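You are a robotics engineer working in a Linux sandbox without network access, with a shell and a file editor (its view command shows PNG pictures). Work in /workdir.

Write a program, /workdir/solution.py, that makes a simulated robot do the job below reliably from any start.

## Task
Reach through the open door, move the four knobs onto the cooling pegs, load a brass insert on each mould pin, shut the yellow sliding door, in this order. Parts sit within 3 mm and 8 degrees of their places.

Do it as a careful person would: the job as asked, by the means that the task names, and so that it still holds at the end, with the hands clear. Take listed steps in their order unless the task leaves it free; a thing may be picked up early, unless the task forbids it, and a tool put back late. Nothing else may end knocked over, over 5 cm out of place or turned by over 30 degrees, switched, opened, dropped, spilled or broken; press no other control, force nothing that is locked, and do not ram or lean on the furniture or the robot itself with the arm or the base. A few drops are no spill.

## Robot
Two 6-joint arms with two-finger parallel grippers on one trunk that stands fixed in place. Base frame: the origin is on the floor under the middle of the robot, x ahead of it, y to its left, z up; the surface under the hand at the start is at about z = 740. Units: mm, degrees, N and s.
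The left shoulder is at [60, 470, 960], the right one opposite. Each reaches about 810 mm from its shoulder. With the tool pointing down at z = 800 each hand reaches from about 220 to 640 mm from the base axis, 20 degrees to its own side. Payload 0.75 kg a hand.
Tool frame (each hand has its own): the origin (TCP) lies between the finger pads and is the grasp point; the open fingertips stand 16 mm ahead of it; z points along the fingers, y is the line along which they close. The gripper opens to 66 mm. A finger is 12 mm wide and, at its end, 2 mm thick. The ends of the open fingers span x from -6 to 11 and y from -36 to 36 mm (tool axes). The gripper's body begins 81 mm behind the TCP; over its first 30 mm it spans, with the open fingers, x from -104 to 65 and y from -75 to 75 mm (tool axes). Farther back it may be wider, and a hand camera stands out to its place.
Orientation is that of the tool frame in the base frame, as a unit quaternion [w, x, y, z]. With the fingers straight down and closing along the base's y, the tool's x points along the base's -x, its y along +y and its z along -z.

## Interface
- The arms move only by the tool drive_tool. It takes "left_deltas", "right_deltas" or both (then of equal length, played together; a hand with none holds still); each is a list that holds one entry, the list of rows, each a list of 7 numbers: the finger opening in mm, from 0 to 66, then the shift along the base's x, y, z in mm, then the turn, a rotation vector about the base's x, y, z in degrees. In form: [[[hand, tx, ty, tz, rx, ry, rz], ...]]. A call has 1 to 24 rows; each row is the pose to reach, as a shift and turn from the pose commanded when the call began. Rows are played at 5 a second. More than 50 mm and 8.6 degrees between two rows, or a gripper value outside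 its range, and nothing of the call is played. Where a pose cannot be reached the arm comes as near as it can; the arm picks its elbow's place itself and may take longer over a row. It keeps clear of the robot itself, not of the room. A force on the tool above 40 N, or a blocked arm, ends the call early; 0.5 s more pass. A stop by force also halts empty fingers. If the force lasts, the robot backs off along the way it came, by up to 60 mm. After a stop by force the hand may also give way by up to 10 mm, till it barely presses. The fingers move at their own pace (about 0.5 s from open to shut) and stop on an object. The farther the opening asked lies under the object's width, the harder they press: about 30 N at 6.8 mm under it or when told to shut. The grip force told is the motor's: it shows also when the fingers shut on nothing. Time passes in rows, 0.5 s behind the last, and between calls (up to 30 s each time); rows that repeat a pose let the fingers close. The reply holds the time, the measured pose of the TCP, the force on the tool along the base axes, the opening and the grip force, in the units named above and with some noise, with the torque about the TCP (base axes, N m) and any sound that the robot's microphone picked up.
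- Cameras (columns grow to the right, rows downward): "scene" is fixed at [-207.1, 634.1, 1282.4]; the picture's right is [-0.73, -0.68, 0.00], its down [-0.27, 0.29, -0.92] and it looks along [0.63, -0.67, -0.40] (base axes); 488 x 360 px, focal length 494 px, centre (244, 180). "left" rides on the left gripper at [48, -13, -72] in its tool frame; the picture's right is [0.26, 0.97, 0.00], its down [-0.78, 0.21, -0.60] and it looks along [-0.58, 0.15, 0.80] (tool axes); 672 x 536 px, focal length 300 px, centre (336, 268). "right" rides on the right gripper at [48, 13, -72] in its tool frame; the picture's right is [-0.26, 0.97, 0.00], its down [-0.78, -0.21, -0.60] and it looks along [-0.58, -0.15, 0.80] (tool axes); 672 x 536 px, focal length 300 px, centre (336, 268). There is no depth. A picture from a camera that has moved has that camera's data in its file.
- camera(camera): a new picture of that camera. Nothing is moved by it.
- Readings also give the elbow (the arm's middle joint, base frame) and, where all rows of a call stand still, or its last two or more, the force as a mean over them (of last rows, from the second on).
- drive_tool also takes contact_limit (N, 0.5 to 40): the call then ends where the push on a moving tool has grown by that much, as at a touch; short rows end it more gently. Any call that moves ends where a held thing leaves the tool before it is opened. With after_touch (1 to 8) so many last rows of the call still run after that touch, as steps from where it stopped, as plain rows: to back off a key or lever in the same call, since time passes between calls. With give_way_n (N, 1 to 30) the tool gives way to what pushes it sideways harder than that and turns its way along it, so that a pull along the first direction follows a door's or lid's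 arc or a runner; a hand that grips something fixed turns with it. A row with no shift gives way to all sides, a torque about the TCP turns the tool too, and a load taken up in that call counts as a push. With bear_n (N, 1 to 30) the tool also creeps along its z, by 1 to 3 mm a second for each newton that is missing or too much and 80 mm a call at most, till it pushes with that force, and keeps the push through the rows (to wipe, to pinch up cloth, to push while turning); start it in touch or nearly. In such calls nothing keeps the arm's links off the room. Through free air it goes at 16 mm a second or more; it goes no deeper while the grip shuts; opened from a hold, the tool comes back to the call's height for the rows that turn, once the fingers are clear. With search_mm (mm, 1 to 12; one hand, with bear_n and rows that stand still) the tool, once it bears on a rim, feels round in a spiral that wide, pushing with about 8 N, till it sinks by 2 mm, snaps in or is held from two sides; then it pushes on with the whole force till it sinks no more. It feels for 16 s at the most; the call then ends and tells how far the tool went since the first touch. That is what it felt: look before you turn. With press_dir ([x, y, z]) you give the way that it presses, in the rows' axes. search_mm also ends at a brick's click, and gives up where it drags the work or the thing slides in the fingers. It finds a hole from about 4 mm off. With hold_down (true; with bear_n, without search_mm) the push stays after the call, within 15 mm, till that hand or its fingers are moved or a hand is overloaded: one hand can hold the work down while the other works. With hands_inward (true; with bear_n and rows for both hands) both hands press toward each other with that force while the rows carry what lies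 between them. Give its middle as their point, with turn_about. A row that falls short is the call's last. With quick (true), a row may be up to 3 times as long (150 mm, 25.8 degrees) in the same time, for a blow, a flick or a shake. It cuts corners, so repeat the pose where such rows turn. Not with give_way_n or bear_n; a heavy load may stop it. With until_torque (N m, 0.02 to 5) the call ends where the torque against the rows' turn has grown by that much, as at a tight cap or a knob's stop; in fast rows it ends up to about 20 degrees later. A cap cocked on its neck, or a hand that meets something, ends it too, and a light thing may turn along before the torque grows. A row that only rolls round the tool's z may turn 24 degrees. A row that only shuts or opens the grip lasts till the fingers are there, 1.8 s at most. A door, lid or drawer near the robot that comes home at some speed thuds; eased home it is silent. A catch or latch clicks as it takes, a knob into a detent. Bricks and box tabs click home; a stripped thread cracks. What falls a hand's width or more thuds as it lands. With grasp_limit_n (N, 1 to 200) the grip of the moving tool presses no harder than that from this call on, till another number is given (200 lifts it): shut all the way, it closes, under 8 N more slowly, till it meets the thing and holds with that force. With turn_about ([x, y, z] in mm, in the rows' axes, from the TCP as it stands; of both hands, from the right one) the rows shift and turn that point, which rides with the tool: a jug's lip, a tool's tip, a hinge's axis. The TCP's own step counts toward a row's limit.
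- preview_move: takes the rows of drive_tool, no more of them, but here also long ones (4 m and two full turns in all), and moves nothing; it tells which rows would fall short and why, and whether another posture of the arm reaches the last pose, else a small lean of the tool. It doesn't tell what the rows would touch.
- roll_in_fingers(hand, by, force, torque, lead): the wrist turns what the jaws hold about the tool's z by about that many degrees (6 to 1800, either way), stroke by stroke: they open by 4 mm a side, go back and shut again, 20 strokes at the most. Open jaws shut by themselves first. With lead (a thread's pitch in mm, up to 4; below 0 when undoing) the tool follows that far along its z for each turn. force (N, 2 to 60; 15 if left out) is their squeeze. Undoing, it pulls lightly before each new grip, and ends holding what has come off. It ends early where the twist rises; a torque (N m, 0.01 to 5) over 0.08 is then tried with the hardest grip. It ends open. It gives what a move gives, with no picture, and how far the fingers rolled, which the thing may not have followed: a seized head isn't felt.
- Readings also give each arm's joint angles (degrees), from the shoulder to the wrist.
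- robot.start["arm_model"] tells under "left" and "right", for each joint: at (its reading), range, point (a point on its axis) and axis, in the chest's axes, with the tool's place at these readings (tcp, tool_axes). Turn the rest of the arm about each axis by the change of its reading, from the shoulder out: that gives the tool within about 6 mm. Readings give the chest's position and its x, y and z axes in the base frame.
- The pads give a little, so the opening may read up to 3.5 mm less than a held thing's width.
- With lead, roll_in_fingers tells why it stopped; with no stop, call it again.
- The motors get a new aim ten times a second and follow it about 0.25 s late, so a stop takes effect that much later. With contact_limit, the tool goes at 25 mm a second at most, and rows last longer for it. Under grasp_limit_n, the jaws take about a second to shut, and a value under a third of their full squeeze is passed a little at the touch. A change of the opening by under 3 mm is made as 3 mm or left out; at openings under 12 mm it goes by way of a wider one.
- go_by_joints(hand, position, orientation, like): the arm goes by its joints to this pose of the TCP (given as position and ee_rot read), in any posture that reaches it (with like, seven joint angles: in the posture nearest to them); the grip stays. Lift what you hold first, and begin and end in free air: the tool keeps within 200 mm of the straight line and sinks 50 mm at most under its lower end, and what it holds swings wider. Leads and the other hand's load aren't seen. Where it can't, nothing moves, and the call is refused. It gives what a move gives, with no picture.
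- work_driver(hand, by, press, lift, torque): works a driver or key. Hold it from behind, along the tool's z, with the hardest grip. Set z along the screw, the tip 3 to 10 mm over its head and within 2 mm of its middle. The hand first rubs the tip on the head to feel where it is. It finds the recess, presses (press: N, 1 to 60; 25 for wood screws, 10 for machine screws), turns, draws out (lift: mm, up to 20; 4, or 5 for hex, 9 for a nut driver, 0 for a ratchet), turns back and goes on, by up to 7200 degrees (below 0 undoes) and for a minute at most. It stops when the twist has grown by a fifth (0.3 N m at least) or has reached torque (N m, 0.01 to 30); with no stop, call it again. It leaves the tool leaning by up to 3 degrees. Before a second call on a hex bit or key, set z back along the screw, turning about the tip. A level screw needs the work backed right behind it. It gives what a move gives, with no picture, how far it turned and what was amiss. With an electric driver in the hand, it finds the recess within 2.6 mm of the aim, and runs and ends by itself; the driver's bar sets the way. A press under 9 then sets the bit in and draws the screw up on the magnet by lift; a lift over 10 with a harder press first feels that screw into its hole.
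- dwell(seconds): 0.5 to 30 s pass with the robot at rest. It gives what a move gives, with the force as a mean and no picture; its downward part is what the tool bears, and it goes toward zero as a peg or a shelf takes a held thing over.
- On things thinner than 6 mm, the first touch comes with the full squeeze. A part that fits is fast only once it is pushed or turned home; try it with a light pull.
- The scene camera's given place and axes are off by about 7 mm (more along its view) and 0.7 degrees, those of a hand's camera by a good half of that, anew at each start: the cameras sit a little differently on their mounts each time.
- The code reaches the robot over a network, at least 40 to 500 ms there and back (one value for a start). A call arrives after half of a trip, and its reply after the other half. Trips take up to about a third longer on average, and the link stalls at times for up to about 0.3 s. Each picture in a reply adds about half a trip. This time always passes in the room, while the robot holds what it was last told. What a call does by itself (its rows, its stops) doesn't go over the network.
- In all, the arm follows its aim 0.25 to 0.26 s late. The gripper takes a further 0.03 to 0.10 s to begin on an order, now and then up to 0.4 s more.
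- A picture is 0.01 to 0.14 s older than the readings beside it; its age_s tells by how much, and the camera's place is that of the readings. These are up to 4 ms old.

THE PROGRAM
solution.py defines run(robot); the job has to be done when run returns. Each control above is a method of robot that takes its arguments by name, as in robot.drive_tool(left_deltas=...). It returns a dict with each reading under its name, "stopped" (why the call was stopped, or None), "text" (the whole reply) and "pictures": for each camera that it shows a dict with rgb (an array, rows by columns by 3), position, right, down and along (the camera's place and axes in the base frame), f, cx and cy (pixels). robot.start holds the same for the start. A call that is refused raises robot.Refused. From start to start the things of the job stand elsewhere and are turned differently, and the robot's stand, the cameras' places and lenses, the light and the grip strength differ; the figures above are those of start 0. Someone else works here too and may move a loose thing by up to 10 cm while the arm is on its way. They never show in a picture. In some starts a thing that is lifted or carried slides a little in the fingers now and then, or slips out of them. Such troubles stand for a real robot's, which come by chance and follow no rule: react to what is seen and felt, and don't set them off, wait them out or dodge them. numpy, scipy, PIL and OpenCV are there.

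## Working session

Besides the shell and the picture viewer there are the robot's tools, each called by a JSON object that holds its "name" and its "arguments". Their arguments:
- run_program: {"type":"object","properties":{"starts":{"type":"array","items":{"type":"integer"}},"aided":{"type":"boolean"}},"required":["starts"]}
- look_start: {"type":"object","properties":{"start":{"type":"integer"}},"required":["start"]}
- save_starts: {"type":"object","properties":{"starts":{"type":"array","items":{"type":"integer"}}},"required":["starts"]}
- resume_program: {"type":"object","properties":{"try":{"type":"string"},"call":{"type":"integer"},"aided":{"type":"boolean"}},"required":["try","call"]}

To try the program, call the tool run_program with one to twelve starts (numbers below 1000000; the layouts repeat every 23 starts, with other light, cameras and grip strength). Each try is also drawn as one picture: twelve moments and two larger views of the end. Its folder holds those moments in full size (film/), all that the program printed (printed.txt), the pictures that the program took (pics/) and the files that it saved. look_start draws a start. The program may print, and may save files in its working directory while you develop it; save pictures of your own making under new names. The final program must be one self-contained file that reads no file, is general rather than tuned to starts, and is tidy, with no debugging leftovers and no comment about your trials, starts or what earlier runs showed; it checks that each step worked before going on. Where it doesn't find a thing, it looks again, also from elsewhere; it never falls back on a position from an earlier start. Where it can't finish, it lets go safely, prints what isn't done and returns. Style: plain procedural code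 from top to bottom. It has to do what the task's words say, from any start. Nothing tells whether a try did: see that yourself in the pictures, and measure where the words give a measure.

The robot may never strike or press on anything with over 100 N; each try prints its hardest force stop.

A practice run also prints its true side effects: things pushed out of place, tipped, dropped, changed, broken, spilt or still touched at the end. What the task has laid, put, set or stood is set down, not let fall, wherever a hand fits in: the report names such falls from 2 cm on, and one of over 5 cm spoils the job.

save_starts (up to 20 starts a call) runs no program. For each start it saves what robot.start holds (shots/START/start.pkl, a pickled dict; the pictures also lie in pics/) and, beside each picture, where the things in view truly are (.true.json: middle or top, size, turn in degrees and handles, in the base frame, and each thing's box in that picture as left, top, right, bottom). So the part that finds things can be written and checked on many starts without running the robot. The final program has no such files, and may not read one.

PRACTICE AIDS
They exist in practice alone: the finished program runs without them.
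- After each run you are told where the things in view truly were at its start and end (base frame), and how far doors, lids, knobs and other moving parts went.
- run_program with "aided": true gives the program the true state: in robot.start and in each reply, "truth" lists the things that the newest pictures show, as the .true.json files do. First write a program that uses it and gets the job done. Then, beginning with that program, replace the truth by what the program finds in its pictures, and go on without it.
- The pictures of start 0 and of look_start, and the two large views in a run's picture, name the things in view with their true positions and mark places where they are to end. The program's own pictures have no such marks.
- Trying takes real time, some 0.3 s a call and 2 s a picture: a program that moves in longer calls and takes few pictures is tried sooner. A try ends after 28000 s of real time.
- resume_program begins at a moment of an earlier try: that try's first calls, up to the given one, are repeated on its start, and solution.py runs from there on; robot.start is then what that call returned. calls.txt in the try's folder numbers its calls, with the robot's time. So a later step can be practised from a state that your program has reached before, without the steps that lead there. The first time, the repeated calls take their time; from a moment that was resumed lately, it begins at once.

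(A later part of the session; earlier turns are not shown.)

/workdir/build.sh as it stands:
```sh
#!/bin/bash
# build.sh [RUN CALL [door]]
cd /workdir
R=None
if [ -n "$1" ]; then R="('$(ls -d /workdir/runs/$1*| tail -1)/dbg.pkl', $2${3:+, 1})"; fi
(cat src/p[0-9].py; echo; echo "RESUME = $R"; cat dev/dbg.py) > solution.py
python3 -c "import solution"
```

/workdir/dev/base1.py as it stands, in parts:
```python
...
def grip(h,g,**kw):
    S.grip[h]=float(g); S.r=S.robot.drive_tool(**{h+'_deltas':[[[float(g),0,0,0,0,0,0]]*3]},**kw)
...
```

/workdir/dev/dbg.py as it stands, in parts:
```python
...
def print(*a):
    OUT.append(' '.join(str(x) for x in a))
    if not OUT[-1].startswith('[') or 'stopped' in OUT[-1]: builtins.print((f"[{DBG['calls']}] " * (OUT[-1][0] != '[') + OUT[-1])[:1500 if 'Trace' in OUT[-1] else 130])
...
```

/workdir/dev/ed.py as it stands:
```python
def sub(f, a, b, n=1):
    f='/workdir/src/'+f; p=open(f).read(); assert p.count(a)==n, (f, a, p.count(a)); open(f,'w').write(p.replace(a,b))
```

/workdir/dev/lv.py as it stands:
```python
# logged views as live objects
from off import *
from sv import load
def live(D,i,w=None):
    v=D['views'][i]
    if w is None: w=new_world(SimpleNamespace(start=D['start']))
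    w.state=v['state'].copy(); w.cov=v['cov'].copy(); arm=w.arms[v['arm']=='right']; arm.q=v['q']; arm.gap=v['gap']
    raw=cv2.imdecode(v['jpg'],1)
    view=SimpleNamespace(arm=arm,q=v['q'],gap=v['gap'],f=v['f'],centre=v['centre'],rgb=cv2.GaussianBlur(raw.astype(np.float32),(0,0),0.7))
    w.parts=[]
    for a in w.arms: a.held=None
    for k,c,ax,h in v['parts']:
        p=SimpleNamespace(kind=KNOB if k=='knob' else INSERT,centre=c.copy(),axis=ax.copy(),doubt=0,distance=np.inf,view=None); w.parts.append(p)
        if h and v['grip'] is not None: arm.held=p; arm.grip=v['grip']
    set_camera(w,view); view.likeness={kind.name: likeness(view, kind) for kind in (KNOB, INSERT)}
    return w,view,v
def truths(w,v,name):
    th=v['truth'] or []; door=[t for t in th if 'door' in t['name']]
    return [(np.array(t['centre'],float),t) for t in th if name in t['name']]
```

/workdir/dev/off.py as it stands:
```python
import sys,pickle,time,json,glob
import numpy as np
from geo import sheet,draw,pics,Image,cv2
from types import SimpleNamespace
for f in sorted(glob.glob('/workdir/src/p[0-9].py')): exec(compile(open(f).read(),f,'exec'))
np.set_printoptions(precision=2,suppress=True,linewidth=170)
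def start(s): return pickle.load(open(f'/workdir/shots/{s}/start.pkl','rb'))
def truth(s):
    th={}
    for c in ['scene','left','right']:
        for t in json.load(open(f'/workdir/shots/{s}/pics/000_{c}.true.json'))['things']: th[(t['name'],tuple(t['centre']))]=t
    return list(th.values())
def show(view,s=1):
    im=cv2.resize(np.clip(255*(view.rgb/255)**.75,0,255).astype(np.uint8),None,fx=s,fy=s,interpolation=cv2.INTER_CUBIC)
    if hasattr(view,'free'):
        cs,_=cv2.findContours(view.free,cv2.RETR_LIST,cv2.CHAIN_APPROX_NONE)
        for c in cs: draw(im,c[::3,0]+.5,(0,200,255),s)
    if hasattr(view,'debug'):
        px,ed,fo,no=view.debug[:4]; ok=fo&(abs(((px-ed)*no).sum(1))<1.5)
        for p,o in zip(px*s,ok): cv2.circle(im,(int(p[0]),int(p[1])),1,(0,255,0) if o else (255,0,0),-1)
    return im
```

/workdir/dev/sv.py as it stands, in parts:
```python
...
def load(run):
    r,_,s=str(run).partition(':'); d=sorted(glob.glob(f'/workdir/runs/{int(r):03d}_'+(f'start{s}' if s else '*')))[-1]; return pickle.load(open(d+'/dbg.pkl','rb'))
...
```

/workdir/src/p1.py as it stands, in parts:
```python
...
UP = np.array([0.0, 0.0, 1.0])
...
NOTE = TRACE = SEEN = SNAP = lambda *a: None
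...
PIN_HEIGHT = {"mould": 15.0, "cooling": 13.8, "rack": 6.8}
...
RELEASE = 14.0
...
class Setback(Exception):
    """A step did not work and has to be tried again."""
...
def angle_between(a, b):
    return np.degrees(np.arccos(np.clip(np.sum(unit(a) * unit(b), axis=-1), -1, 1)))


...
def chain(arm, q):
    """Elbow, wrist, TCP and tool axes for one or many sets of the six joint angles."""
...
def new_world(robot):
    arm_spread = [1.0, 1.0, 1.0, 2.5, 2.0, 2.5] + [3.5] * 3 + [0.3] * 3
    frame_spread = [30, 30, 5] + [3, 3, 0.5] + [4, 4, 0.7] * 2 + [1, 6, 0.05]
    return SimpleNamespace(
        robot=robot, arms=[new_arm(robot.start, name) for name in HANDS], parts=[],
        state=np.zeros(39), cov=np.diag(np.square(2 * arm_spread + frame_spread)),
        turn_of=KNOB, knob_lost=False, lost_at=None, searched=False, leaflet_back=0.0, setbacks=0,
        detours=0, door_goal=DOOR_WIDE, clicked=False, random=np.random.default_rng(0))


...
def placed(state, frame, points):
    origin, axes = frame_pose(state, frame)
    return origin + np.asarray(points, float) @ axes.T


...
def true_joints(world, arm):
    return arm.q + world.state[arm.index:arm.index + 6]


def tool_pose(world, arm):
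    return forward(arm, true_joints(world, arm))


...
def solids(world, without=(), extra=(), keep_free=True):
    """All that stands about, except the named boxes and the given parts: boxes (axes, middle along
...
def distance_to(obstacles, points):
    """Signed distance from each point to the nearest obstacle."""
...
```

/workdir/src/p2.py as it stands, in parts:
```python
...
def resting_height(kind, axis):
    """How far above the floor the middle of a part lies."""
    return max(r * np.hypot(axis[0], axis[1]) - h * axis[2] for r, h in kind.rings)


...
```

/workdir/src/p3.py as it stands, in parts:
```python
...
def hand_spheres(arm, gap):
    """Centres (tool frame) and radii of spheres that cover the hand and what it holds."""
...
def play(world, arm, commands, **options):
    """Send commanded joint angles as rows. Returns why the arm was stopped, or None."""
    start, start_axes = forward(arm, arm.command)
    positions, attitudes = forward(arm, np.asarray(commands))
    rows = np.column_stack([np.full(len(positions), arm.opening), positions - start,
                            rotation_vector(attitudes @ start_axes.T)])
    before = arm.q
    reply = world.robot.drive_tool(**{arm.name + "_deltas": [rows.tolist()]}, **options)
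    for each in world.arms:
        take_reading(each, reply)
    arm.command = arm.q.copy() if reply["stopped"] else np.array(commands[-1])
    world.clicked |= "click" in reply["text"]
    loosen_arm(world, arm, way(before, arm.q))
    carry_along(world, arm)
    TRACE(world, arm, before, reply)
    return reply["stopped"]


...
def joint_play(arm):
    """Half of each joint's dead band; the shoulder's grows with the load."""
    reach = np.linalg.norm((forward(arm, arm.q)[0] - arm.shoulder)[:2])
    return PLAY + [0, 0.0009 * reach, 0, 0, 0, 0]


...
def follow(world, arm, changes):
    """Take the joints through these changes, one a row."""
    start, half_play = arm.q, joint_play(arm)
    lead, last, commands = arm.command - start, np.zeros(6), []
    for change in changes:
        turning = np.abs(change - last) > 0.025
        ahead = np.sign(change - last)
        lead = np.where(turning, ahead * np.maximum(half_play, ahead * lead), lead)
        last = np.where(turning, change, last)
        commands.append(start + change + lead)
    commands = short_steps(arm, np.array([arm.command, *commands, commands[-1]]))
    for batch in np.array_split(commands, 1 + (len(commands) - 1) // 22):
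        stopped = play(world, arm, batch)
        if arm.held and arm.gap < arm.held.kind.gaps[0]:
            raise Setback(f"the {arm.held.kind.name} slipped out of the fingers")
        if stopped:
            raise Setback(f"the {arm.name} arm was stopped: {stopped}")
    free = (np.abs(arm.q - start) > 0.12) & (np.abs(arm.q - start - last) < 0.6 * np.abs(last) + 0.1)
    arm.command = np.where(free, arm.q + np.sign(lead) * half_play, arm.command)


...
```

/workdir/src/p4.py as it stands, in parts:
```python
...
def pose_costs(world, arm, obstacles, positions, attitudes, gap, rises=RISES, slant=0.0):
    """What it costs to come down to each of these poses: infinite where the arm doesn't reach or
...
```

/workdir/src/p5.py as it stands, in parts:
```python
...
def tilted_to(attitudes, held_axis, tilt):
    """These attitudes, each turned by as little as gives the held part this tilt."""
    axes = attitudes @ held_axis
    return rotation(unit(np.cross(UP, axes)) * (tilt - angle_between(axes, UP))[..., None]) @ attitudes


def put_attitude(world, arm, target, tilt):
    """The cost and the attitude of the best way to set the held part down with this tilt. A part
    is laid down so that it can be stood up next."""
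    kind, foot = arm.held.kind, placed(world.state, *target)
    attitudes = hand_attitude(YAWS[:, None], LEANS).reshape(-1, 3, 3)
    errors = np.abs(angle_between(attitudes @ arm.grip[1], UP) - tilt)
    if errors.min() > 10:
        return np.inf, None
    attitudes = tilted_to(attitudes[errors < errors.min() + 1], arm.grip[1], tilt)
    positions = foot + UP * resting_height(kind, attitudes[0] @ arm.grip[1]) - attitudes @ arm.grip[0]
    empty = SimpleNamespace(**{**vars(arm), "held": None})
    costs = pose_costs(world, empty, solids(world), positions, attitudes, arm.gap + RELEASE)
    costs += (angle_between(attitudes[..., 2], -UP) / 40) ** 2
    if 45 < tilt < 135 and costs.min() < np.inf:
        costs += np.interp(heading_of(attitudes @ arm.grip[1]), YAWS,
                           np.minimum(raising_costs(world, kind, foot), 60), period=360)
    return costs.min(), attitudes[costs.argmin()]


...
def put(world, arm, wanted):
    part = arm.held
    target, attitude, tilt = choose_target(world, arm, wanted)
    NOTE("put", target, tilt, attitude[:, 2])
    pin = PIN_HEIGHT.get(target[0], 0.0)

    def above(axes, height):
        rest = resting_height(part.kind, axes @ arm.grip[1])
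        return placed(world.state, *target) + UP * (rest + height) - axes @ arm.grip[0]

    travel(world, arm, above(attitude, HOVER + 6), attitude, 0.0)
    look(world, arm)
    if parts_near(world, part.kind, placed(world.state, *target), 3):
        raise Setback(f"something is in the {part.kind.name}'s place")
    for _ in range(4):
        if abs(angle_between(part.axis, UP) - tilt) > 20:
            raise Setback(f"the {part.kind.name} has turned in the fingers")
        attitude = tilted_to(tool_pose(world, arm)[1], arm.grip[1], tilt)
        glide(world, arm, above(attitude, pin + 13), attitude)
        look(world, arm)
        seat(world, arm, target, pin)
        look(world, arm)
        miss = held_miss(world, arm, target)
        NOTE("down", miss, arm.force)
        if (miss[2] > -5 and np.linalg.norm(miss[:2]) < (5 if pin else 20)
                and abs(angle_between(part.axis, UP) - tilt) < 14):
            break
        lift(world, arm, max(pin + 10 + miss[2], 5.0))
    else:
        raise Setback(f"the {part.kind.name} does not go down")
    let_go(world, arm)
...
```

View /workdir/runs/021_start5/film.png

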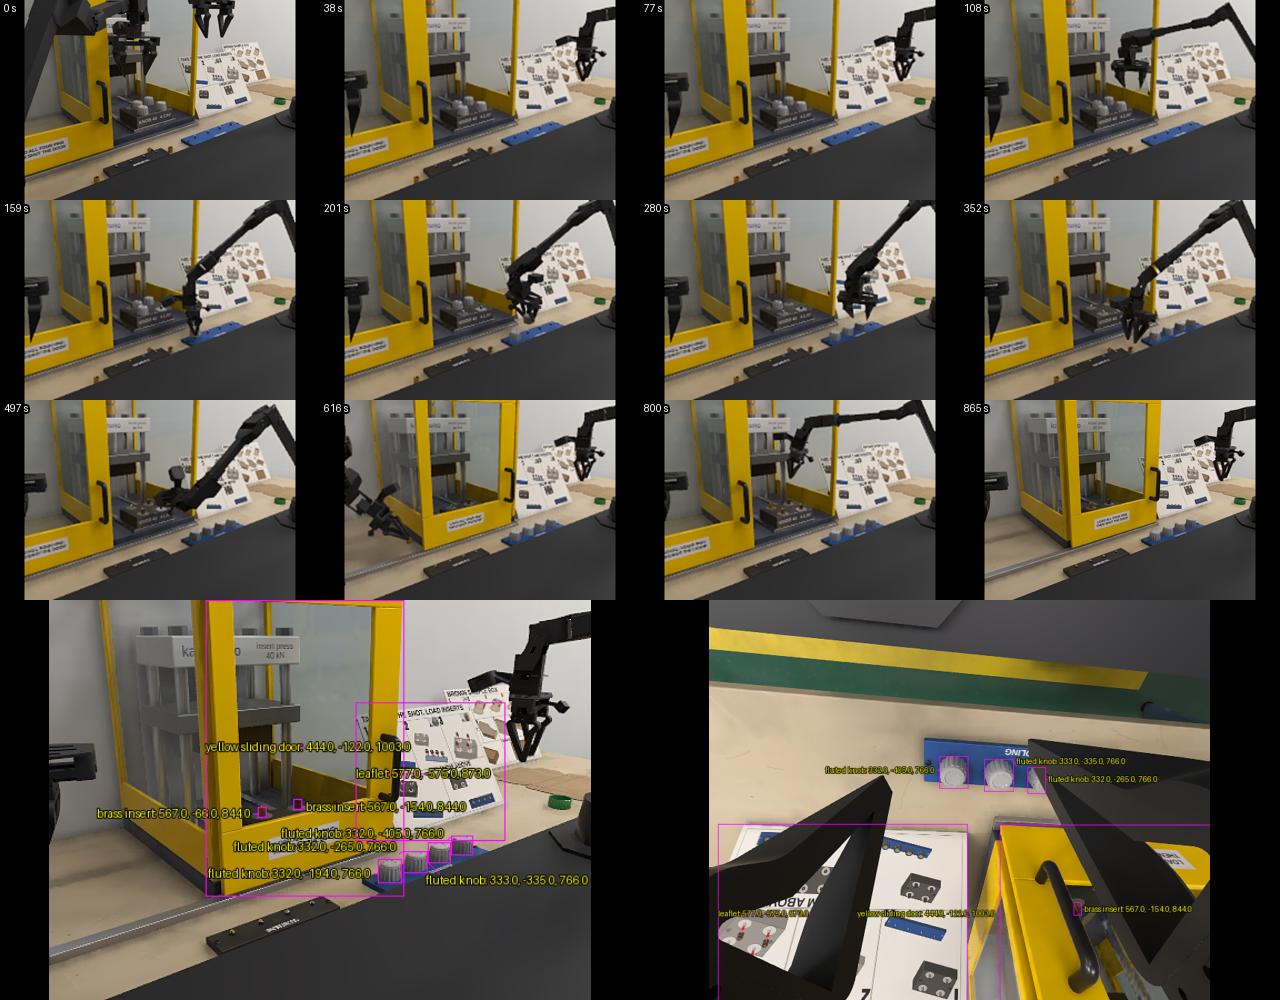

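```bash
cd /workdir/dev; cat > t50.py <<'E'
from lv import *
D=load(sys.argv[1]); a,b=int(sys.argv[2]),int(sys.argv[3])
for c,name,before,q,cmd,gap,force,stop,t in D['steps']:
    if a<=c<=b:
        i=max(i for i,v in enumerate(D['views']) if v['call']<=c); w,view,v=live(D,i); arm=w.arms[name=='right']; arm.q=q; arm.command=cmd; arm.gap=gap; arm.held=None
        el,wr,p,ax=chain(arm,true_joints(w,arm)); C,R=hand_spheres(arm,gap); C=C[-12:];R=R[-12:]
        P=np.vstack([p+C@ax.T,np.linspace(wr,el,6)]); R=np.append(R,[38]*5+[48]); d=distance_to(solids(w,w.parts),P)-R; k=d.argmin()
        print(c,'tcp',p.round(),'wrist',wr.round(),'elbow',el.round(),'read wrist',chain(arm,q)[1].round(),'room %.1f'%d[k],k,P[k].round(),q.round(),cmd-q)
print(arm.lengths)
E
python3 t50.py 21:5 329 336; python3 t50.py 21:5 370 383; python3 sv.py 21:5 3 4 12 14
```

```text
329 tcp [310. -95. 807.] wrist [186. -27. 947.] elbow [ 125.  215. 1115.] read wrist [195. -22. 948.] room 22.7 11 [220. -61. 824.] [ 75.  48.  76. -56.  37.  92.] [-0.  -0.   0.1  0.3 -1.1  0.2]
331 tcp [308. -95. 786.] wrist [160.  -9. 891.] elbow [ 116.  203. 1098.] read wrist [170.  -6. 892.] room 0.6 9 [190. -26. 870.] [ 77.  52.  82. -88.  39. 125.] [ 0.7  2.1  0.8 -4.   1.9  4.7]
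333 tcp [308. -94. 786.] wrist [161.  -9. 890.] elbow [ 116.  203. 1098.] read wrist [170.  -6. 892.] room 0.6 9 [190. -26. 870.] [ 77.  52.  82. -88.  39. 125.] [ 0.2  1.2 -0.3 -0.2  0.1  0.2]
334 tcp [308. -94. 786.] wrist [161.  -9. 890.] elbow [ 116.  203. 1098.] read wrist [170.  -6. 892.] room 0.4 9 [190. -26. 870.] [ 77.  52.  82. -88.  39. 125.] [ 0.2  1.1 -0.5 -0.3  0.   0.2]
335 tcp [309. -94. 786.] wrist [161.  -9. 890.] elbow [ 116.  203. 1098.] read wrist [170.  -6. 892.] room 0.2 9 [190. -26. 869.] [ 77.  52.  82. -88.  39. 125.] [ 0.2  1.4 -0.6 -0.2 -0.   0.2]
336 tcp [309. -94. 786.] wrist [161.  -9. 890.] elbow [ 116.  203. 1098.] read wrist [170.  -6. 892.] room 0.3 9 [190. -26. 869.] [ 77.  52.  82. -88.  39. 125.] [ 0.2  1.8 -0.8 -0.2 -0.   0.2]
[305.9 300.  199.8]
371 tcp [307. -89. 782.] wrist [197.  40. 887.] elbow [ 139.  221. 1119.] read wrist [205.  44. 889.] room 13.2 0 [219. -66. 828.] [  71.   47.   94. -126.   25.  148.] [ 0.2  1.2 -0.9  1.1  0.  -1.3]
373 tcp [308. -90. 779.] wrist [197.  40. 884.] elbow [ 140.  220. 1117.] read wrist [205.  43. 886.] room 13.2 0 [219. -66. 825.] [  71.   47.   93. -127.   25.  148.] [ 0.1  0.7 -0.3  0.4 -0.1 -0.3]
374 tcp [307. -91. 777.] wrist [197.  38. 883.] elbow [ 139.  219. 1115.] read wrist [205.  42. 885.] room 12.1 9 [219.  12. 862.] [  71.   48.   93. -126.   25.  147.] [-0.   0.8 -0.  -0.9 -0.   1.2]
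375 tcp [308. -92. 776.] wrist [197.  36. 882.] elbow [ 140.  218. 1114.] read wrist [205.  40. 884.] room 12.0 9 [219.  11. 861.] [  71.   48.   92. -125.   25.  146.] [-0.   0.8  0.  -1.2 -0.   1.4]
376 tcp [308. -94. 775.] wrist [198.  35. 880.] elbow [ 140.  217. 1111.] read wrist [206.  39. 882.] room 10.9 11 [234. -30. 770.] [  71.   49.   92. -126.   25.  147.] [-0.   0.7 -0.  -0.4 -0.   0.4]
377 tcp [309. -96. 774.] wrist [198.  33. 879.] elbow [ 140.  216. 1110.] read wrist [206.  37. 881.] room 10.3 11 [235. -31. 769.] [  71.   49.   91. -126.   25.  147.] [-0.   0.9 -0.  -0.5 -0.   0.7]
378 tcp [310. -98. 775.] wrist [199.  32. 879.] elbow [ 141.  215. 1109.] read wrist [207.  36. 881.] room 10.3 11 [236. -33. 769.] [  71.   49.   91. -126.   25.  147.] [-0.   0.9 -0.  -0.8 -0.   0.8]
379 tcp [310. -99. 774.] wrist [199.  30. 878.] elbow [ 141.  215. 1107.] read wrist [207.  34. 880.] room 9.3 11 [236. -35. 768.] [  71.   50.   90. -125.   25.  146.] [-0.   0.8 -0.  -1.2 -0.   1.3]
380 tcp [ 311. -101.  772.] wrist [200.  28. 876.] elbow [ 141.  213. 1105.] read wrist [208.  32. 878.] room 7.9 11 [237. -36. 767.] [  71.   50.   90. -125.   25.  146.] [-0.   0.7  0.2 -1.7  0.1  1.9]
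381 tcp [ 311. -104.  773.] wrist [200.  27. 875.] elbow [ 141.  213. 1104.] read wrist [208.  31. 877.] room 7.7 11 [237. -39. 767.] [  71.   50.   89. -127.   25.  147.] [-0.   0.9 -0.1 -0.1  0.1  0.4]
382 tcp [ 310. -104.  771.] wrist [200.  27. 874.] elbow [ 142.  212. 1103.] read wrist [208.  31. 875.] room 5.8 11 [237. -39. 765.] [  71.   51.   89. -127.   25.  148.] [-0.   0.9 -0.4  0.2  0.1  0.2]
383 tcp [ 310. -104.  768.] wrist [200.  27. 871.] elbow [ 142.  211. 1101.] read wrist [208.  30. 873.] room 3.1 11 [237. -39. 762.] [  71.   51.   89. -126.   25.  147.] [-0.1  0.8 -0.3 -0.1  0.   0.3]
[305.9 300.  199.8]
3 call 330 left gap 13.8 state [ 1.2  0.3 -0.4 -3.2  0.5 -3.2  1.3 -4.  -3.9 -0.1  0.   0.2] [ 522.8 -110.8   -0.2   -0.5    0.8    0.     0.1   -0.4   -0.    -0.5   -0.1   -0.1    0.2 -365.4   -0.1]
     held insert [317.4 -97.5 788.3] -> [317.3 -97.5 785. ] [0.22, -0.15, 0.96] 0.45 1.00
4 call 332 left gap 13.8 state [ 1.1  0.3 -0.3 -3.2  0.6 -3.3  1.3 -4.1 -3.9 -0.1  0.   0.2] [ 522.8 -110.8   -0.2   -0.5    0.8    0.     0.2   -0.3   -0.1   -0.5   -0.1   -0.1    0.2 -365.1   -0.1]
     held insert [ 318.7 -100.6  768. ] -> [ 318.8 -100.5  767.9] [0.02, -0.01, 1.0] 0.48 1.00
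12 call 370 left gap 13.8 state [ 1.1  0.4 -0.4 -3.1  0.6 -3.4  1.3 -4.1 -3.9 -0.1  0.   0.2] [ 522.8 -110.8   -0.2   -0.4    0.8    0.    -0.1   -0.7   -0.1   -0.3    0.2   -0.1    0.7 -366.1   -0.1]
     held insert [317.8 -98.6 793.1] -> [317.9 -98.7 793.1] [0.01, 0.01, 1.0] 0.19 1.00
14 call 385 left gap 13.8 state [ 1.1  0.4 -0.4 -3.1  0.6 -3.5  1.3 -4.1 -3.9 -0.1  0.1  0.2] [ 522.8 -110.8   -0.2   -0.4    0.8    0.    -0.1   -0.8   -0.1   -0.2    0.3   -0.1    0.7 -366.1   -0.1]
     held insert [ 318.  -115.4  750.9] -> [ 318.3 -115.6  751.2] [-0.08, 0.11, 0.99] 0.97 1.00
```

View /workdir/pics/sv.png

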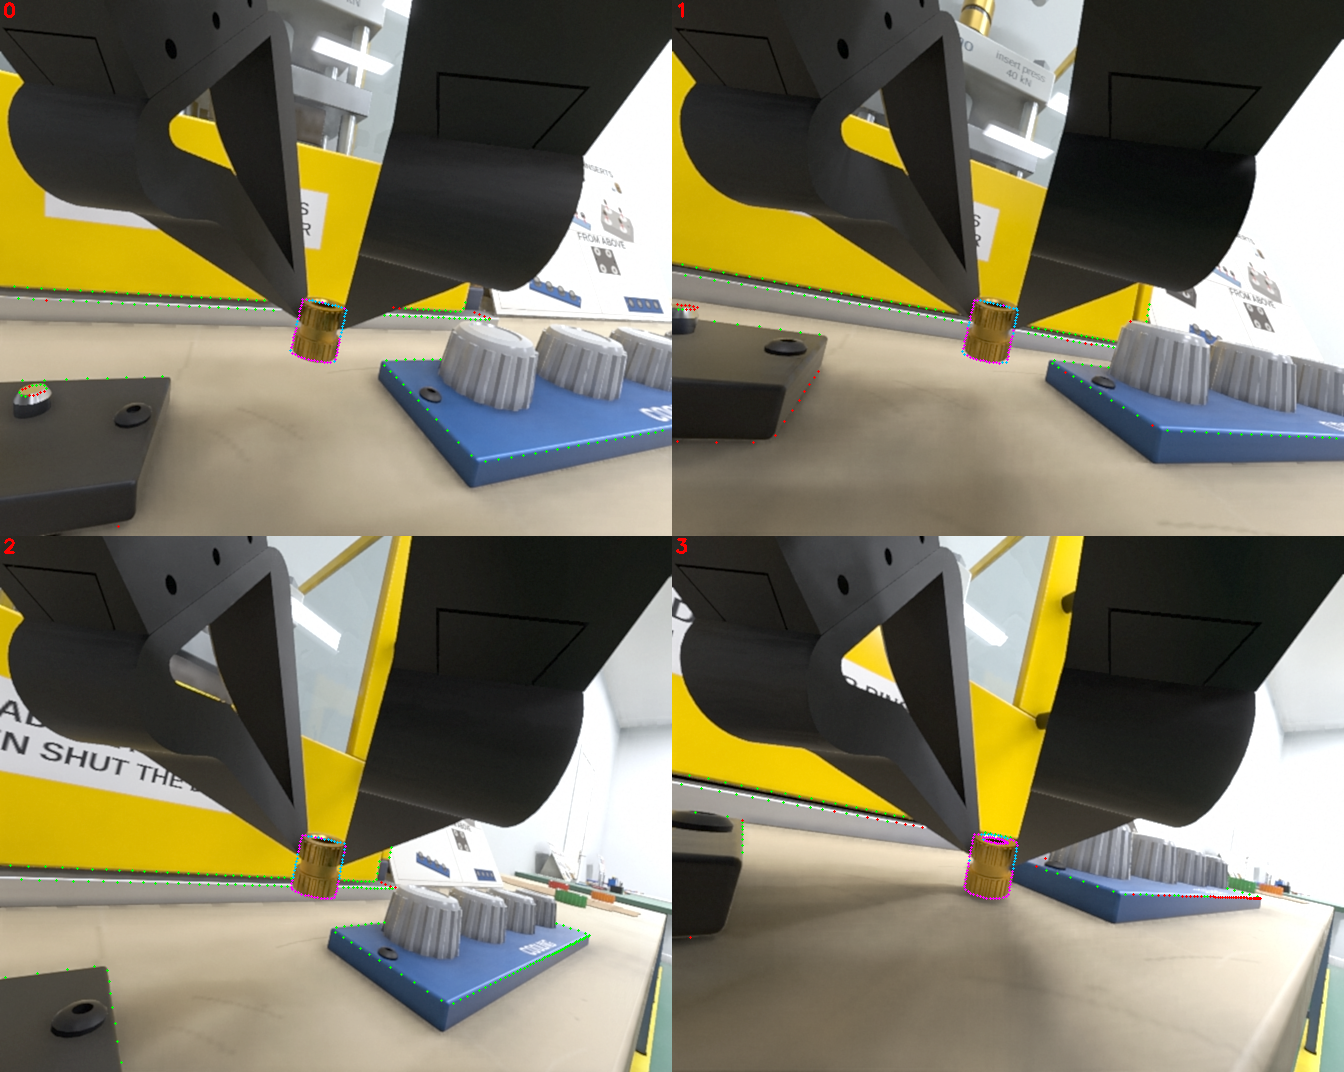

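```bash
cd /workdir; cat runs/*/log.txt | grep "^\[[0-9]*\]    " | sed 's/^\[[0-9]*\] *//; s/[-0-9.]\+/N/g' | cut -c1-150 | sort | uniq -c | sort -rn | head -20; grep -l "leant" runs/*/log.txt runs/*/printed.txt; grep -c "" runs/021_start5/log.txt; grep -n "leant" runs/0{15,17,20}*/log.txt | cut -c1-150 | head
```

```text
     14 the left wrist leant on something, up to N N
      3 stopped in row N (left hand): the force on the tool passed its limit at N N (the readings are from after the stop); the commanded pose is now the meas
      3 stopped in row N (left hand): the arm was blocked (hand on something outside); the commanded pose is now the measured one
      2 the right tool went since the first touch: [N, N, N] | stopped in row N (right hand): it sank and bears again, or is held from two sides; the commande
      2 heard: click
      1 the right tool went since the first touch: [N, N, N]
runs/021_start5/log.txt
132grep: runs/015*/log.txt: No such file or directory
grep: runs/017*/log.txt: No such file or directory
```

```bash
cd /workdir; cat runs/*/printed.txt | grep "^\[[0-9]*\]    " | sed 's/^\[[0-9]*\] *//; s/[-0-9.]\+/N/g' | cut -c1-130 | sort | uniq -c | sort -rn | head -20; cd dev; python3 - <<'E'
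from ed import sub
sub('p3.py','''    free = (np.abs(arm.q - start) > 0.12) & (np.abs(arm.q - start - last) < 0.6 * np.abs(last) + 0.1)
''','''    moved = arm.q - start
    free = (np.abs(moved) > 0.12) & (np.sign(lead) * (last - moved) < 0.6 * np.abs(last) + 0.1)
''')
sub('p3.py','''    world.clicked |= "click" in reply["text"]
''','''    world.clicked |= "click" in reply["text"]
    world.leaning = "leant on" in reply["text"]
''')
sub('p3.py','''            raise Setback(f"the {arm.name} arm was stopped: {stopped}")
''','''            raise Setback(f"the {arm.name} arm was stopped: {stopped}")
        if world.leaning and not was_leaning:
            raise Setback(f"the {arm.name} arm touches something")
''')
sub('p3.py','''    start, half_play = arm.q, joint_play(arm)
''','''    start, half_play, was_leaning = arm.q, joint_play(arm), world.leaning
''')
sub('p1.py','clicked=False,','clicked=False, leaning=False,')
sub('p5.py','''def put_attitude(world, arm, target, tilt):''','''def put_costs(world, arm, target, attitudes):
    """What it costs to set the held part down with each of these attitudes, all of one tilt."""
    middle = placed(world.state, *target) + UP * resting_height(arm.held.kind, attitudes[0] @ arm.grip[1])
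    empty = SimpleNamespace(**{**vars(arm), "held": None})
    costs = pose_costs(world, empty, solids(world), middle - attitudes @ arm.grip[0], attitudes, arm.gap + RELEASE)
    return costs + (angle_between(attitudes[..., 2], -UP) / 40) ** 2


def put_attitude(world, arm, target, tilt):''')
sub('p5.py','''    positions = foot + UP * resting_height(kind, attitudes[0] @ arm.grip[1]) - attitudes @ arm.grip[0]
    empty = SimpleNamespace(**{**vars(arm), "held": None})
    costs = pose_costs(world, empty, solids(world), positions, attitudes, arm.gap + RELEASE)
    costs += (angle_between(attitudes[..., 2], -UP) / 40) ** 2
''','''    costs = put_costs(world, arm, target, attitudes)
''')
sub('p5.py','''    pin = PIN_HEIGHT.get(target[0], 0.0)
''','''    pin, planned = PIN_HEIGHT.get(target[0], 0.0), put_costs(world, arm, target, attitude[None])[0]
''')
sub('p5.py','''        if abs(angle_between(part.axis, UP) - tilt) > 20:
            raise Setback(f"the {part.kind.name} has turned in the fingers")
        attitude = tilted_to(tool_pose(world, arm)[1], arm.grip[1], tilt)
''','''        attitude = tilted_to(tool_pose(world, arm)[1], arm.grip[1], tilt)
        NOTE("put cost", planned, put_costs(world, arm, target, attitude[None])[0])
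        if (abs(angle_between(part.axis, UP) - tilt) > 20
                or put_costs(world, arm, target, attitude[None])[0] > planned + 6):
            raise Setback(f"the {part.kind.name} has turned in the fingers")
''')
E
cd ..; ./build.sh
```

```text
    415 head pan, tilt: [N, N]
     40 stops so far: N
     12 stops so far: N, the hardest at N N
     11 heard: click
      4 the right tool went since the first touch: [N, N, N] | stopped in row N (right hand): it sank and bears again, or is held from two
      3 stopped in row N (left hand): the held thing left the tool; the commanded pose is now the measured one
      3 stopped in row N (left hand): the force on the tool passed its limit at N N (the readings are from after the stop); the 
      3 stopped in row N (left hand): the arm was blocked (hand on something outside); the commanded pose is now the measured one
      3 head pan, tilt: [N, N] | heard: click
      2 the right tool went since the first touch: [N, N, N] | stopped in row N (right hand): it sank and bears again, o
      2 stopped in row N (right hand): the held thing left the tool; the commanded pose is now the measured one
      2 stopped in row N (right hand): the force on the tool passed its limit at N N (the readings are from after the stop); the commanded
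      1 the right tool went since the first touch: [N, N, N]
      1 the left tool went since the first touch: [N, N, N] | stopped in row N (left hand): it sank and bears again, or is held from two s
      1 stops so far: N, the hardest at N N | stopped in row N (right hand): the force on the tool passed its limit at N N (the readings a
      1 stops so far: N | stopped in row N (right hand): the arm was blocked; the commanded pose is now the measured one
      1 stopped in row N (left hand): the force on the tool passed its limit at N N (the readings are from after the stop); the commanded 
      1 head pan, tilt: [N, N] | stopped in row N (left hand): the arm was blocked; the commanded pose is now the measured one
```

{"name": "run_program", "arguments": {"starts": [7,17,21,28], "aided": true}}

```text
start 7: the program ran to its end; ended at 929 s after 466 calls; force stops 0; side effects: none; picture: runs/022_start7/film.png
truly, at the start (base frame, mm): fluted knob middle [451.0, -43.0, 849.0], turned -88.0 degrees; brass insert middle [324.0, 37.0, 749.0], turned 90.0 degrees; fluted knob middle [433.0, -104.0, 849.0], turned -90.0 degrees; fluted knob middle [517.0, -17.0, 849.0], turned -90.0 degrees; brass insert middle [392.0, 111.0, 763.0], turned -8.0 degrees; fluted knob middle [517.0, -104.0, 849.0], turned -90.0 degrees; brass insert middle [340.0, -134.0, 749.0], turned 50.0 degrees; yellow sliding door middle [394.0, 323.0, 1003.0], slid to 395.0 (shut 0.0, open 395.0)
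truly, at the end (base frame, mm): fluted knob middle [282.0, -145.0, 766.0], turned 151.0 degrees; brass insert middle [517.0, -103.0, 844.0], turned 104.0 degrees; fluted knob middle [282.0, -285.0, 766.0], turned -159.0 degrees; brass insert middle [517.0, -17.0, 844.0], turned 58.0 degrees; fluted knob middle [282.0, -355.0, 766.0], turned -174.0 degrees; fluted knob middle [282.0, -215.0, 766.0], turned -160.0 degrees; yellow sliding door middle [394.0, -72.0, 1003.0], slid to -0.0 (shut 0.0, open 395.0); leaflet middle [485.0, -544.0, 873.0], turned -92.0 degrees
truly, parts that move: yellow sliding door slides from 0 (shut) to 395 (open) mm: 395 at the start, -0 to 395 on the way, -0 at the end
[43] Setback: not all inserts were found.
[466] Done.
[466] real 379 cpu 55

start 17: the program ran to its end; ended at 732 s after 413 calls; force stops 0; side effects: none; picture: runs/022_start17/film.png
truly, at the start (base frame, mm): fluted knob middle [458.0, 8.0, 849.0], turned -90.0 degrees; brass insert middle [398.0, 130.0, 763.0], turned -13.0 degrees; fluted knob middle [433.0, -54.0, 849.0], turned -90.0 degrees; fluted knob middle [517.0, 33.0, 849.0], turned -90.0 degrees; brass insert middle [301.0, -32.0, 747.0], turned -6.0 degrees; fluted knob middle [517.0, -54.0, 849.0], turned -90.0 degrees; brass insert middle [350.0, -60.0, 749.0], turned -87.0 degrees; yellow sliding door middle [394.0, 373.0, 1003.0], slid to 395.0 (shut 0.0, open 395.0); leaflet middle [526.0, -446.0, 873.0], turned -90.0 degrees
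truly, at the end (base frame, mm): fluted knob middle [282.0, -95.0, 766.0], turned -129.0 degrees; brass insert middle [517.0, 33.0, 844.0], turned -40.0 degrees; fluted knob middle [282.0, -165.0, 766.0], turned -159.0 degrees; brass insert middle [270.0, 7.0, 749.0], turned 7.0 degrees; fluted knob middle [282.0, -305.0, 766.0], turned 169.0 degrees; fluted knob middle [282.0, -235.0, 766.0], turned -180.0 degrees; yellow sliding door middle [394.0, 9.0, 1003.0], slid to 30.4 (shut 0.0, open 395.0); leaflet middle [526.0, -446.0, 873.0], turned -90.0 degrees
truly, parts that move: yellow sliding door slides from 0 (shut) to 395 (open) mm: 395 at the start, 30.4 to 395 on the way, 30.4 at the end
[49] Setback: not all inserts were found.
[371] Setback: there is no place for the insert.
[372] Setback: there is no place for the insert.
[373] Setback: there is no place for the insert.
[374] Setback: there is no place for the insert.
[375] Setback: there is no place for the insert.
[381] Setback: the insert has turned in the fingers.
[384] Setback: the insert has turned in the fingers.
[385] Setback: there is no place for the insert.
[386] Setback: there is no place for the insert.
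[387] Setback: there is no place for the insert.
[388] Setback: there is no place for the insert.
[389] Setback: there is no place for the insert.
[390] Setback: there is no place for the insert.
[391] Setback: there is no place for the insert.
[392] Setback: there is no place for the insert.
[393] Giving up: not all inserts are on their pins.
[413] Not done: the inserts are not all on the mould pins; the door is not shut.
[413] real 312 cpu 52

start 21: the program ran to its end; ended at 1009 s after 477 calls; force stops 0; side effects: none; picture: runs/022_start21/film.png
truly, at the start (base frame, mm): fluted knob middle [452.0, 15.0, 849.0], turned -89.0 degrees; brass insert middle [284.0, 321.0, 749.0], turned 73.0 degrees; fluted knob middle [433.0, -54.0, 849.0], turned -90.0 degrees; fluted knob middle [517.0, 33.0, 849.0], turned -90.0 degrees; brass insert middle [330.0, 296.0, 749.0], turned 18.0 degrees; fluted knob middle [517.0, -54.0, 849.0], turned -90.0 degrees; brass insert middle [357.0, -76.0, 749.0], turned 84.0 degrees; yellow sliding door middle [394.0, 373.0, 1003.0], slid to 395.0 (shut 0.0, open 395.0); leaflet middle [435.0, -473.0, 873.0], turned -98.0 degrees
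truly, at the end (base frame, mm): fluted knob middle [282.0, -165.0, 766.0], turned -101.0 degrees; brass insert middle [433.0, 34.0, 844.0], turned 157.0 degrees; fluted knob middle [282.0, -235.0, 766.0], turned 169.0 degrees; brass insert middle [517.0, -54.0, 844.0], turned 8.0 degrees; fluted knob middle [282.0, -95.0, 766.0], turned -131.0 degrees; brass insert middle [517.0, 33.0, 844.0], turned -22.0 degrees; fluted knob middle [282.0, -305.0, 766.0], turned -170.0 degrees; brass insert middle [433.0, -54.0, 844.0], turned 105.0 degrees; yellow sliding door middle [394.0, -22.0, 1003.0], slid to -0.0 (shut 0.0, open 395.0); leaflet middle [435.0, -473.0, 873.0], turned -98.0 degrees
truly, parts that move: yellow sliding door slides from 0 (shut) to 395 (open) mm: 395 at the start, -0 to 395 on the way, -0 at the end
[51] Setback: not all inserts were found.
[477] Done.
[477] real 387 cpu 53

start 28: the program ran to its end; ended at 855 s after 479 calls; force stops 0; side effects: none; picture: runs/022_start28/film.png
truly, at the start (base frame, mm): fluted knob middle [483.0, -67.0, 849.0], turned -90.0 degrees; brass insert middle [310.0, 208.0, 749.0], turned -126.0 degrees; fluted knob middle [483.0, -154.0, 849.0], turned -90.0 degrees; brass insert middle [325.0, -71.0, 749.0], turned 147.0 degrees; fluted knob middle [549.0, -85.0, 849.0], turned -101.0 degrees; brass insert middle [363.0, -13.0, 747.0], turned -90.0 degrees; fluted knob middle [567.0, -154.0, 849.0], turned -90.0 degrees; yellow sliding door middle [444.0, 273.0, 1003.0], slid to 395.0 (shut 0.0, open 395.0)
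truly, at the end (base frame, mm): fluted knob middle [332.0, -265.0, 766.0], turned -171.0 degrees; fluted knob middle [332.0, -195.0, 766.0], turned -80.0 degrees; fluted knob middle [332.0, -405.0, 766.0], turned -172.0 degrees; brass insert middle [483.0, -154.0, 844.0], turned -123.0 degrees; fluted knob middle [332.0, -335.0, 766.0], turned 179.0 degrees; brass insert middle [567.0, -67.0, 844.0], turned -180.0 degrees; yellow sliding door middle [444.0, -122.0, 1003.0], slid to -0.0 (shut 0.0, open 395.0); leaflet middle [577.0, -575.0, 873.0], turned -89.0 degrees
truly, parts that move: yellow sliding door slides from 0 (shut) to 395 (open) mm: 395 at the start, -0 to 395 on the way, -0 at the end
[246]    the right tool went since the first touch: [1.6, -2.3, -13.8] | stopped in row 3 (right hand): it sank and bears again, o
[261] Setback: the insert is not where it was.
[303] Setback: not all inserts were found.
[479] Done.
[479] real 363 cpu 58
```

```bash
cd /workdir; grep -n "^\[3[3-9][0-9]\]\|Setback" runs/022_start17/log.txt | cut -c1-180 | tail -62; grep -h "put cost" runs/022*/log.txt | awk '{printf "%s>%s ", $4, $5}'
```

```text
17:Setback: not all inserts were found.
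222:[334] handle gap 15.7
223:[335] slide 100.0 101.4 293.2 [-3.2  5.9  4.5] 15.7
224:[337] slide 100.0 98.6 194.6 [-2.2  6.5  5. ] 15.7
225:[339] slide 100.0 101.4 93.2 [-3.   8.4  5.5] 15.7
226:[341] slide 61.7 61.5 31.6 [-3.4  9.5  6.8] 15.7
227:[352] view 70 right 191/225 0/0 20/22 0/0 84/85 K4 I3
228:[352] door seen {'machine': (191, 225), 'mould': (0, 0), 'cooling': (20, 22), 'rack': (0, 0), 'door': (84, 85)} 30.0
229:[358] view 71 left 110/148 1/1 0/0 20/20 10/25 K4 I4
230:[358] job 16.5 left insert [472.9 215.6 749. ] [-0.  0.  1.] ('machine', (-205, 10.0, 740.0)) [-0.  -0.6 -0.8]
231:[362] view 72 left 24/57 0/0 0/0 2/2 14/14 K4 I4
232:[362] grip 34.0 [-0.   0.   1.2]
233:[366] at grip [-0.3 -0.8 -0.6] [-7.6  1.5  4.3]
234:[367] view 73 left 23/49 0/0 0/0 0/0 8/8 K4 I4
235:[368] at grip [-0.3 -0.4  0.1] [-3.   0.5  2.1]
236:[369] gap 14.7 [ 3.   0.9 12.1]
237:[371] view 74 left 25/52 0/0 0/0 1/2 14/14 K4 I4 held [ 7.8 -0.4  7.5] 27.9 -0.5 score 0.96 shown 1.00 ERR [ 2.  -1.   7.1] tilt 7 1
238:Setback: there is no place for the insert.
239:Setback: there is no place for the insert.
240:Setback: there is no place for the insert.
241:Setback: there is no place for the insert.
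242:Setback: there is no place for the insert.
243:[376] put ('machine', (-205, 10.0, 740.0)) 0.0 [-0.3 -0.4 -0.9]
244:[381] view 75 left 0/0 0/0 22/22 7/7 0/0 K4 I4 held [ 7.9 -0.6  6.7] 27.2 -0.3 score 0.31 shown 1.00 ERR [ 0.6 -1.1  7.2] tilt 1 7
245:[381] put cost 34.2 inf
246:Setback: the insert has turned in the fingers.
247:[382] put ('machine', (-205, 10.0, 740.0)) 0.0 [-0.2 -0.4 -0.9]
248:[384] view 76 left 0/0 0/0 20/20 18/18 0/0 K4 I4 held [ 8.1 -0.5  6.1] 27.2 0.0 score 0.51 shown 1.00 ERR [ 0.8 -1.7  8. ] tilt 1 8
249:[384] put cost 39.6 inf
250:Setback: the insert has turned in the fingers.
251:Setback: there is no place for the insert.
252:Setback: there is no place for the insert.
253:Setback: there is no place for the insert.
254:Setback: there is no place for the insert.
255:Setback: there is no place for the insert.
256:Setback: there is no place for the insert.
257:Setback: there is no place for the insert.
258:Setback: there is no place for the insert.
260:[393] lower [ -0.1   0.1 -39.6] 0 [0. 0. 0.] [ 3.1 -2.7 -1.2]
261:[394] lower [ -1.3   0.5 -39.2] 1 [ 0.1 -0.1 -2.3] [-1.   2.4  1.6]
262:[395] lower [ -1.   -0.2 -37.4] 0 [ 1.5 -2.   1.9] [-1.   1.2  1.8]
263:[396] lower [ -0.   -0.3 -34. ] 0 [ 2.1 -3.   2.7] [-2.4  2.4 -0.4]
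264:[397] lower [  0.3  -1.1 -31.6] 0 [ 2.7 -4.   3.6] [-2.2  2.2  2.7]
265:[398] lower [  0.4  -1.8 -28.1] 0 [ 3.2 -4.8  4.2] [-1.4  3.7  2.2]
266:[399] lower [  0.2  -1.8 -25.4] 0 [ 4.  -5.5  4.9] [-1.8  1.9  2.1]
2.4>1.3 1.3>1.2 1.9>2.0 2.6>2.6 0.5>0.5 5.9>5.9 4.7>4.7 34.2>inf 39.6>inf 2.6>3.4 1.4>1.3 2.6>3.2 4.0>3.0 0.4>0.4 0.5>0.5 1.6>1.5 3.5>3.7 1.6>1.5 0.0>0.0 1.2>1.2 1.6>1.7 4.1>5.1 1.3>1.2 1.9>2.0 6.7>6.6 4.7>4.0 2.2>2.1 1.7>3.3 1.7>1.8 1.3>1.2 2.3>2.3 0.5>0.5 0.6>0.6 6.1>6.6 5.6>4.8 1.7>1.7 
```

```bash
cd /workdir/dev; python3 sv.py 22:17 72 73 74 76 | grep -v " T "
```

```text
72 call 362 left gap 33.8 state [ 0.9  0.  -0.4 -3.3  0.6  0.6 -1.5  2.6  4.3 -0.2 -0.  -0.4] [ 475.8   -7.4    0.1    0.1    0.4   -0.     0.    -0.    -0.1    1.6   -0.1   -0.    -0.4 -364.5   -0.1]
     check insert [472.9 215.6 749. ] -> [474.1 215.6 749. ] [0.0, 0.0, 1.0] 1.22 1.00
73 call 367 left gap 33.4 state [ 0.9  0.1 -0.3 -3.3  0.6  0.6 -1.5  2.6  4.3 -0.2 -0.  -0.4] [ 475.9   -7.4    0.1    0.     0.4   -0.     0.    -0.    -0.1    1.6   -0.2   -0.    -0.5 -364.5   -0.1]
     check insert [474.1 215.6 749. ] -> [473.4 215.8 749. ] [0.0, 0.0, 1.0] 0.73 1.00
74 call 371 left gap 14.7 state [ 0.9  0.1 -0.4 -3.3  0.6  0.6 -1.5  2.6  4.3 -0.2 -0.  -0.4] [ 475.9   -7.4    0.1    0.     0.4   -0.    -0.    -0.    -0.1    1.6   -0.1   -0.    -0.5 -364.5   -0.1]
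     held insert [475.3 216.3 785.6] -> [475.9 215.  792.1] [0.04, 0.11, 0.99] 0.96 1.00
76 call 384 left gap 14.7 state [ 0.9  0.3 -0.4 -3.5  0.6  0.3 -1.5  2.6  4.3 -0.2 -0.  -0.4] [ 475.8   -7.3    0.1    0.     0.4   -0.     0.3   -0.7   -0.1    1.3    0.2   -0.1   -0.5 -364.5   -0.1]
     held insert [275.7   1.3 791.2] -> [275.6   1.4 792. ] [-0.01, 0.01, 1.0] 0.51 1.00
```

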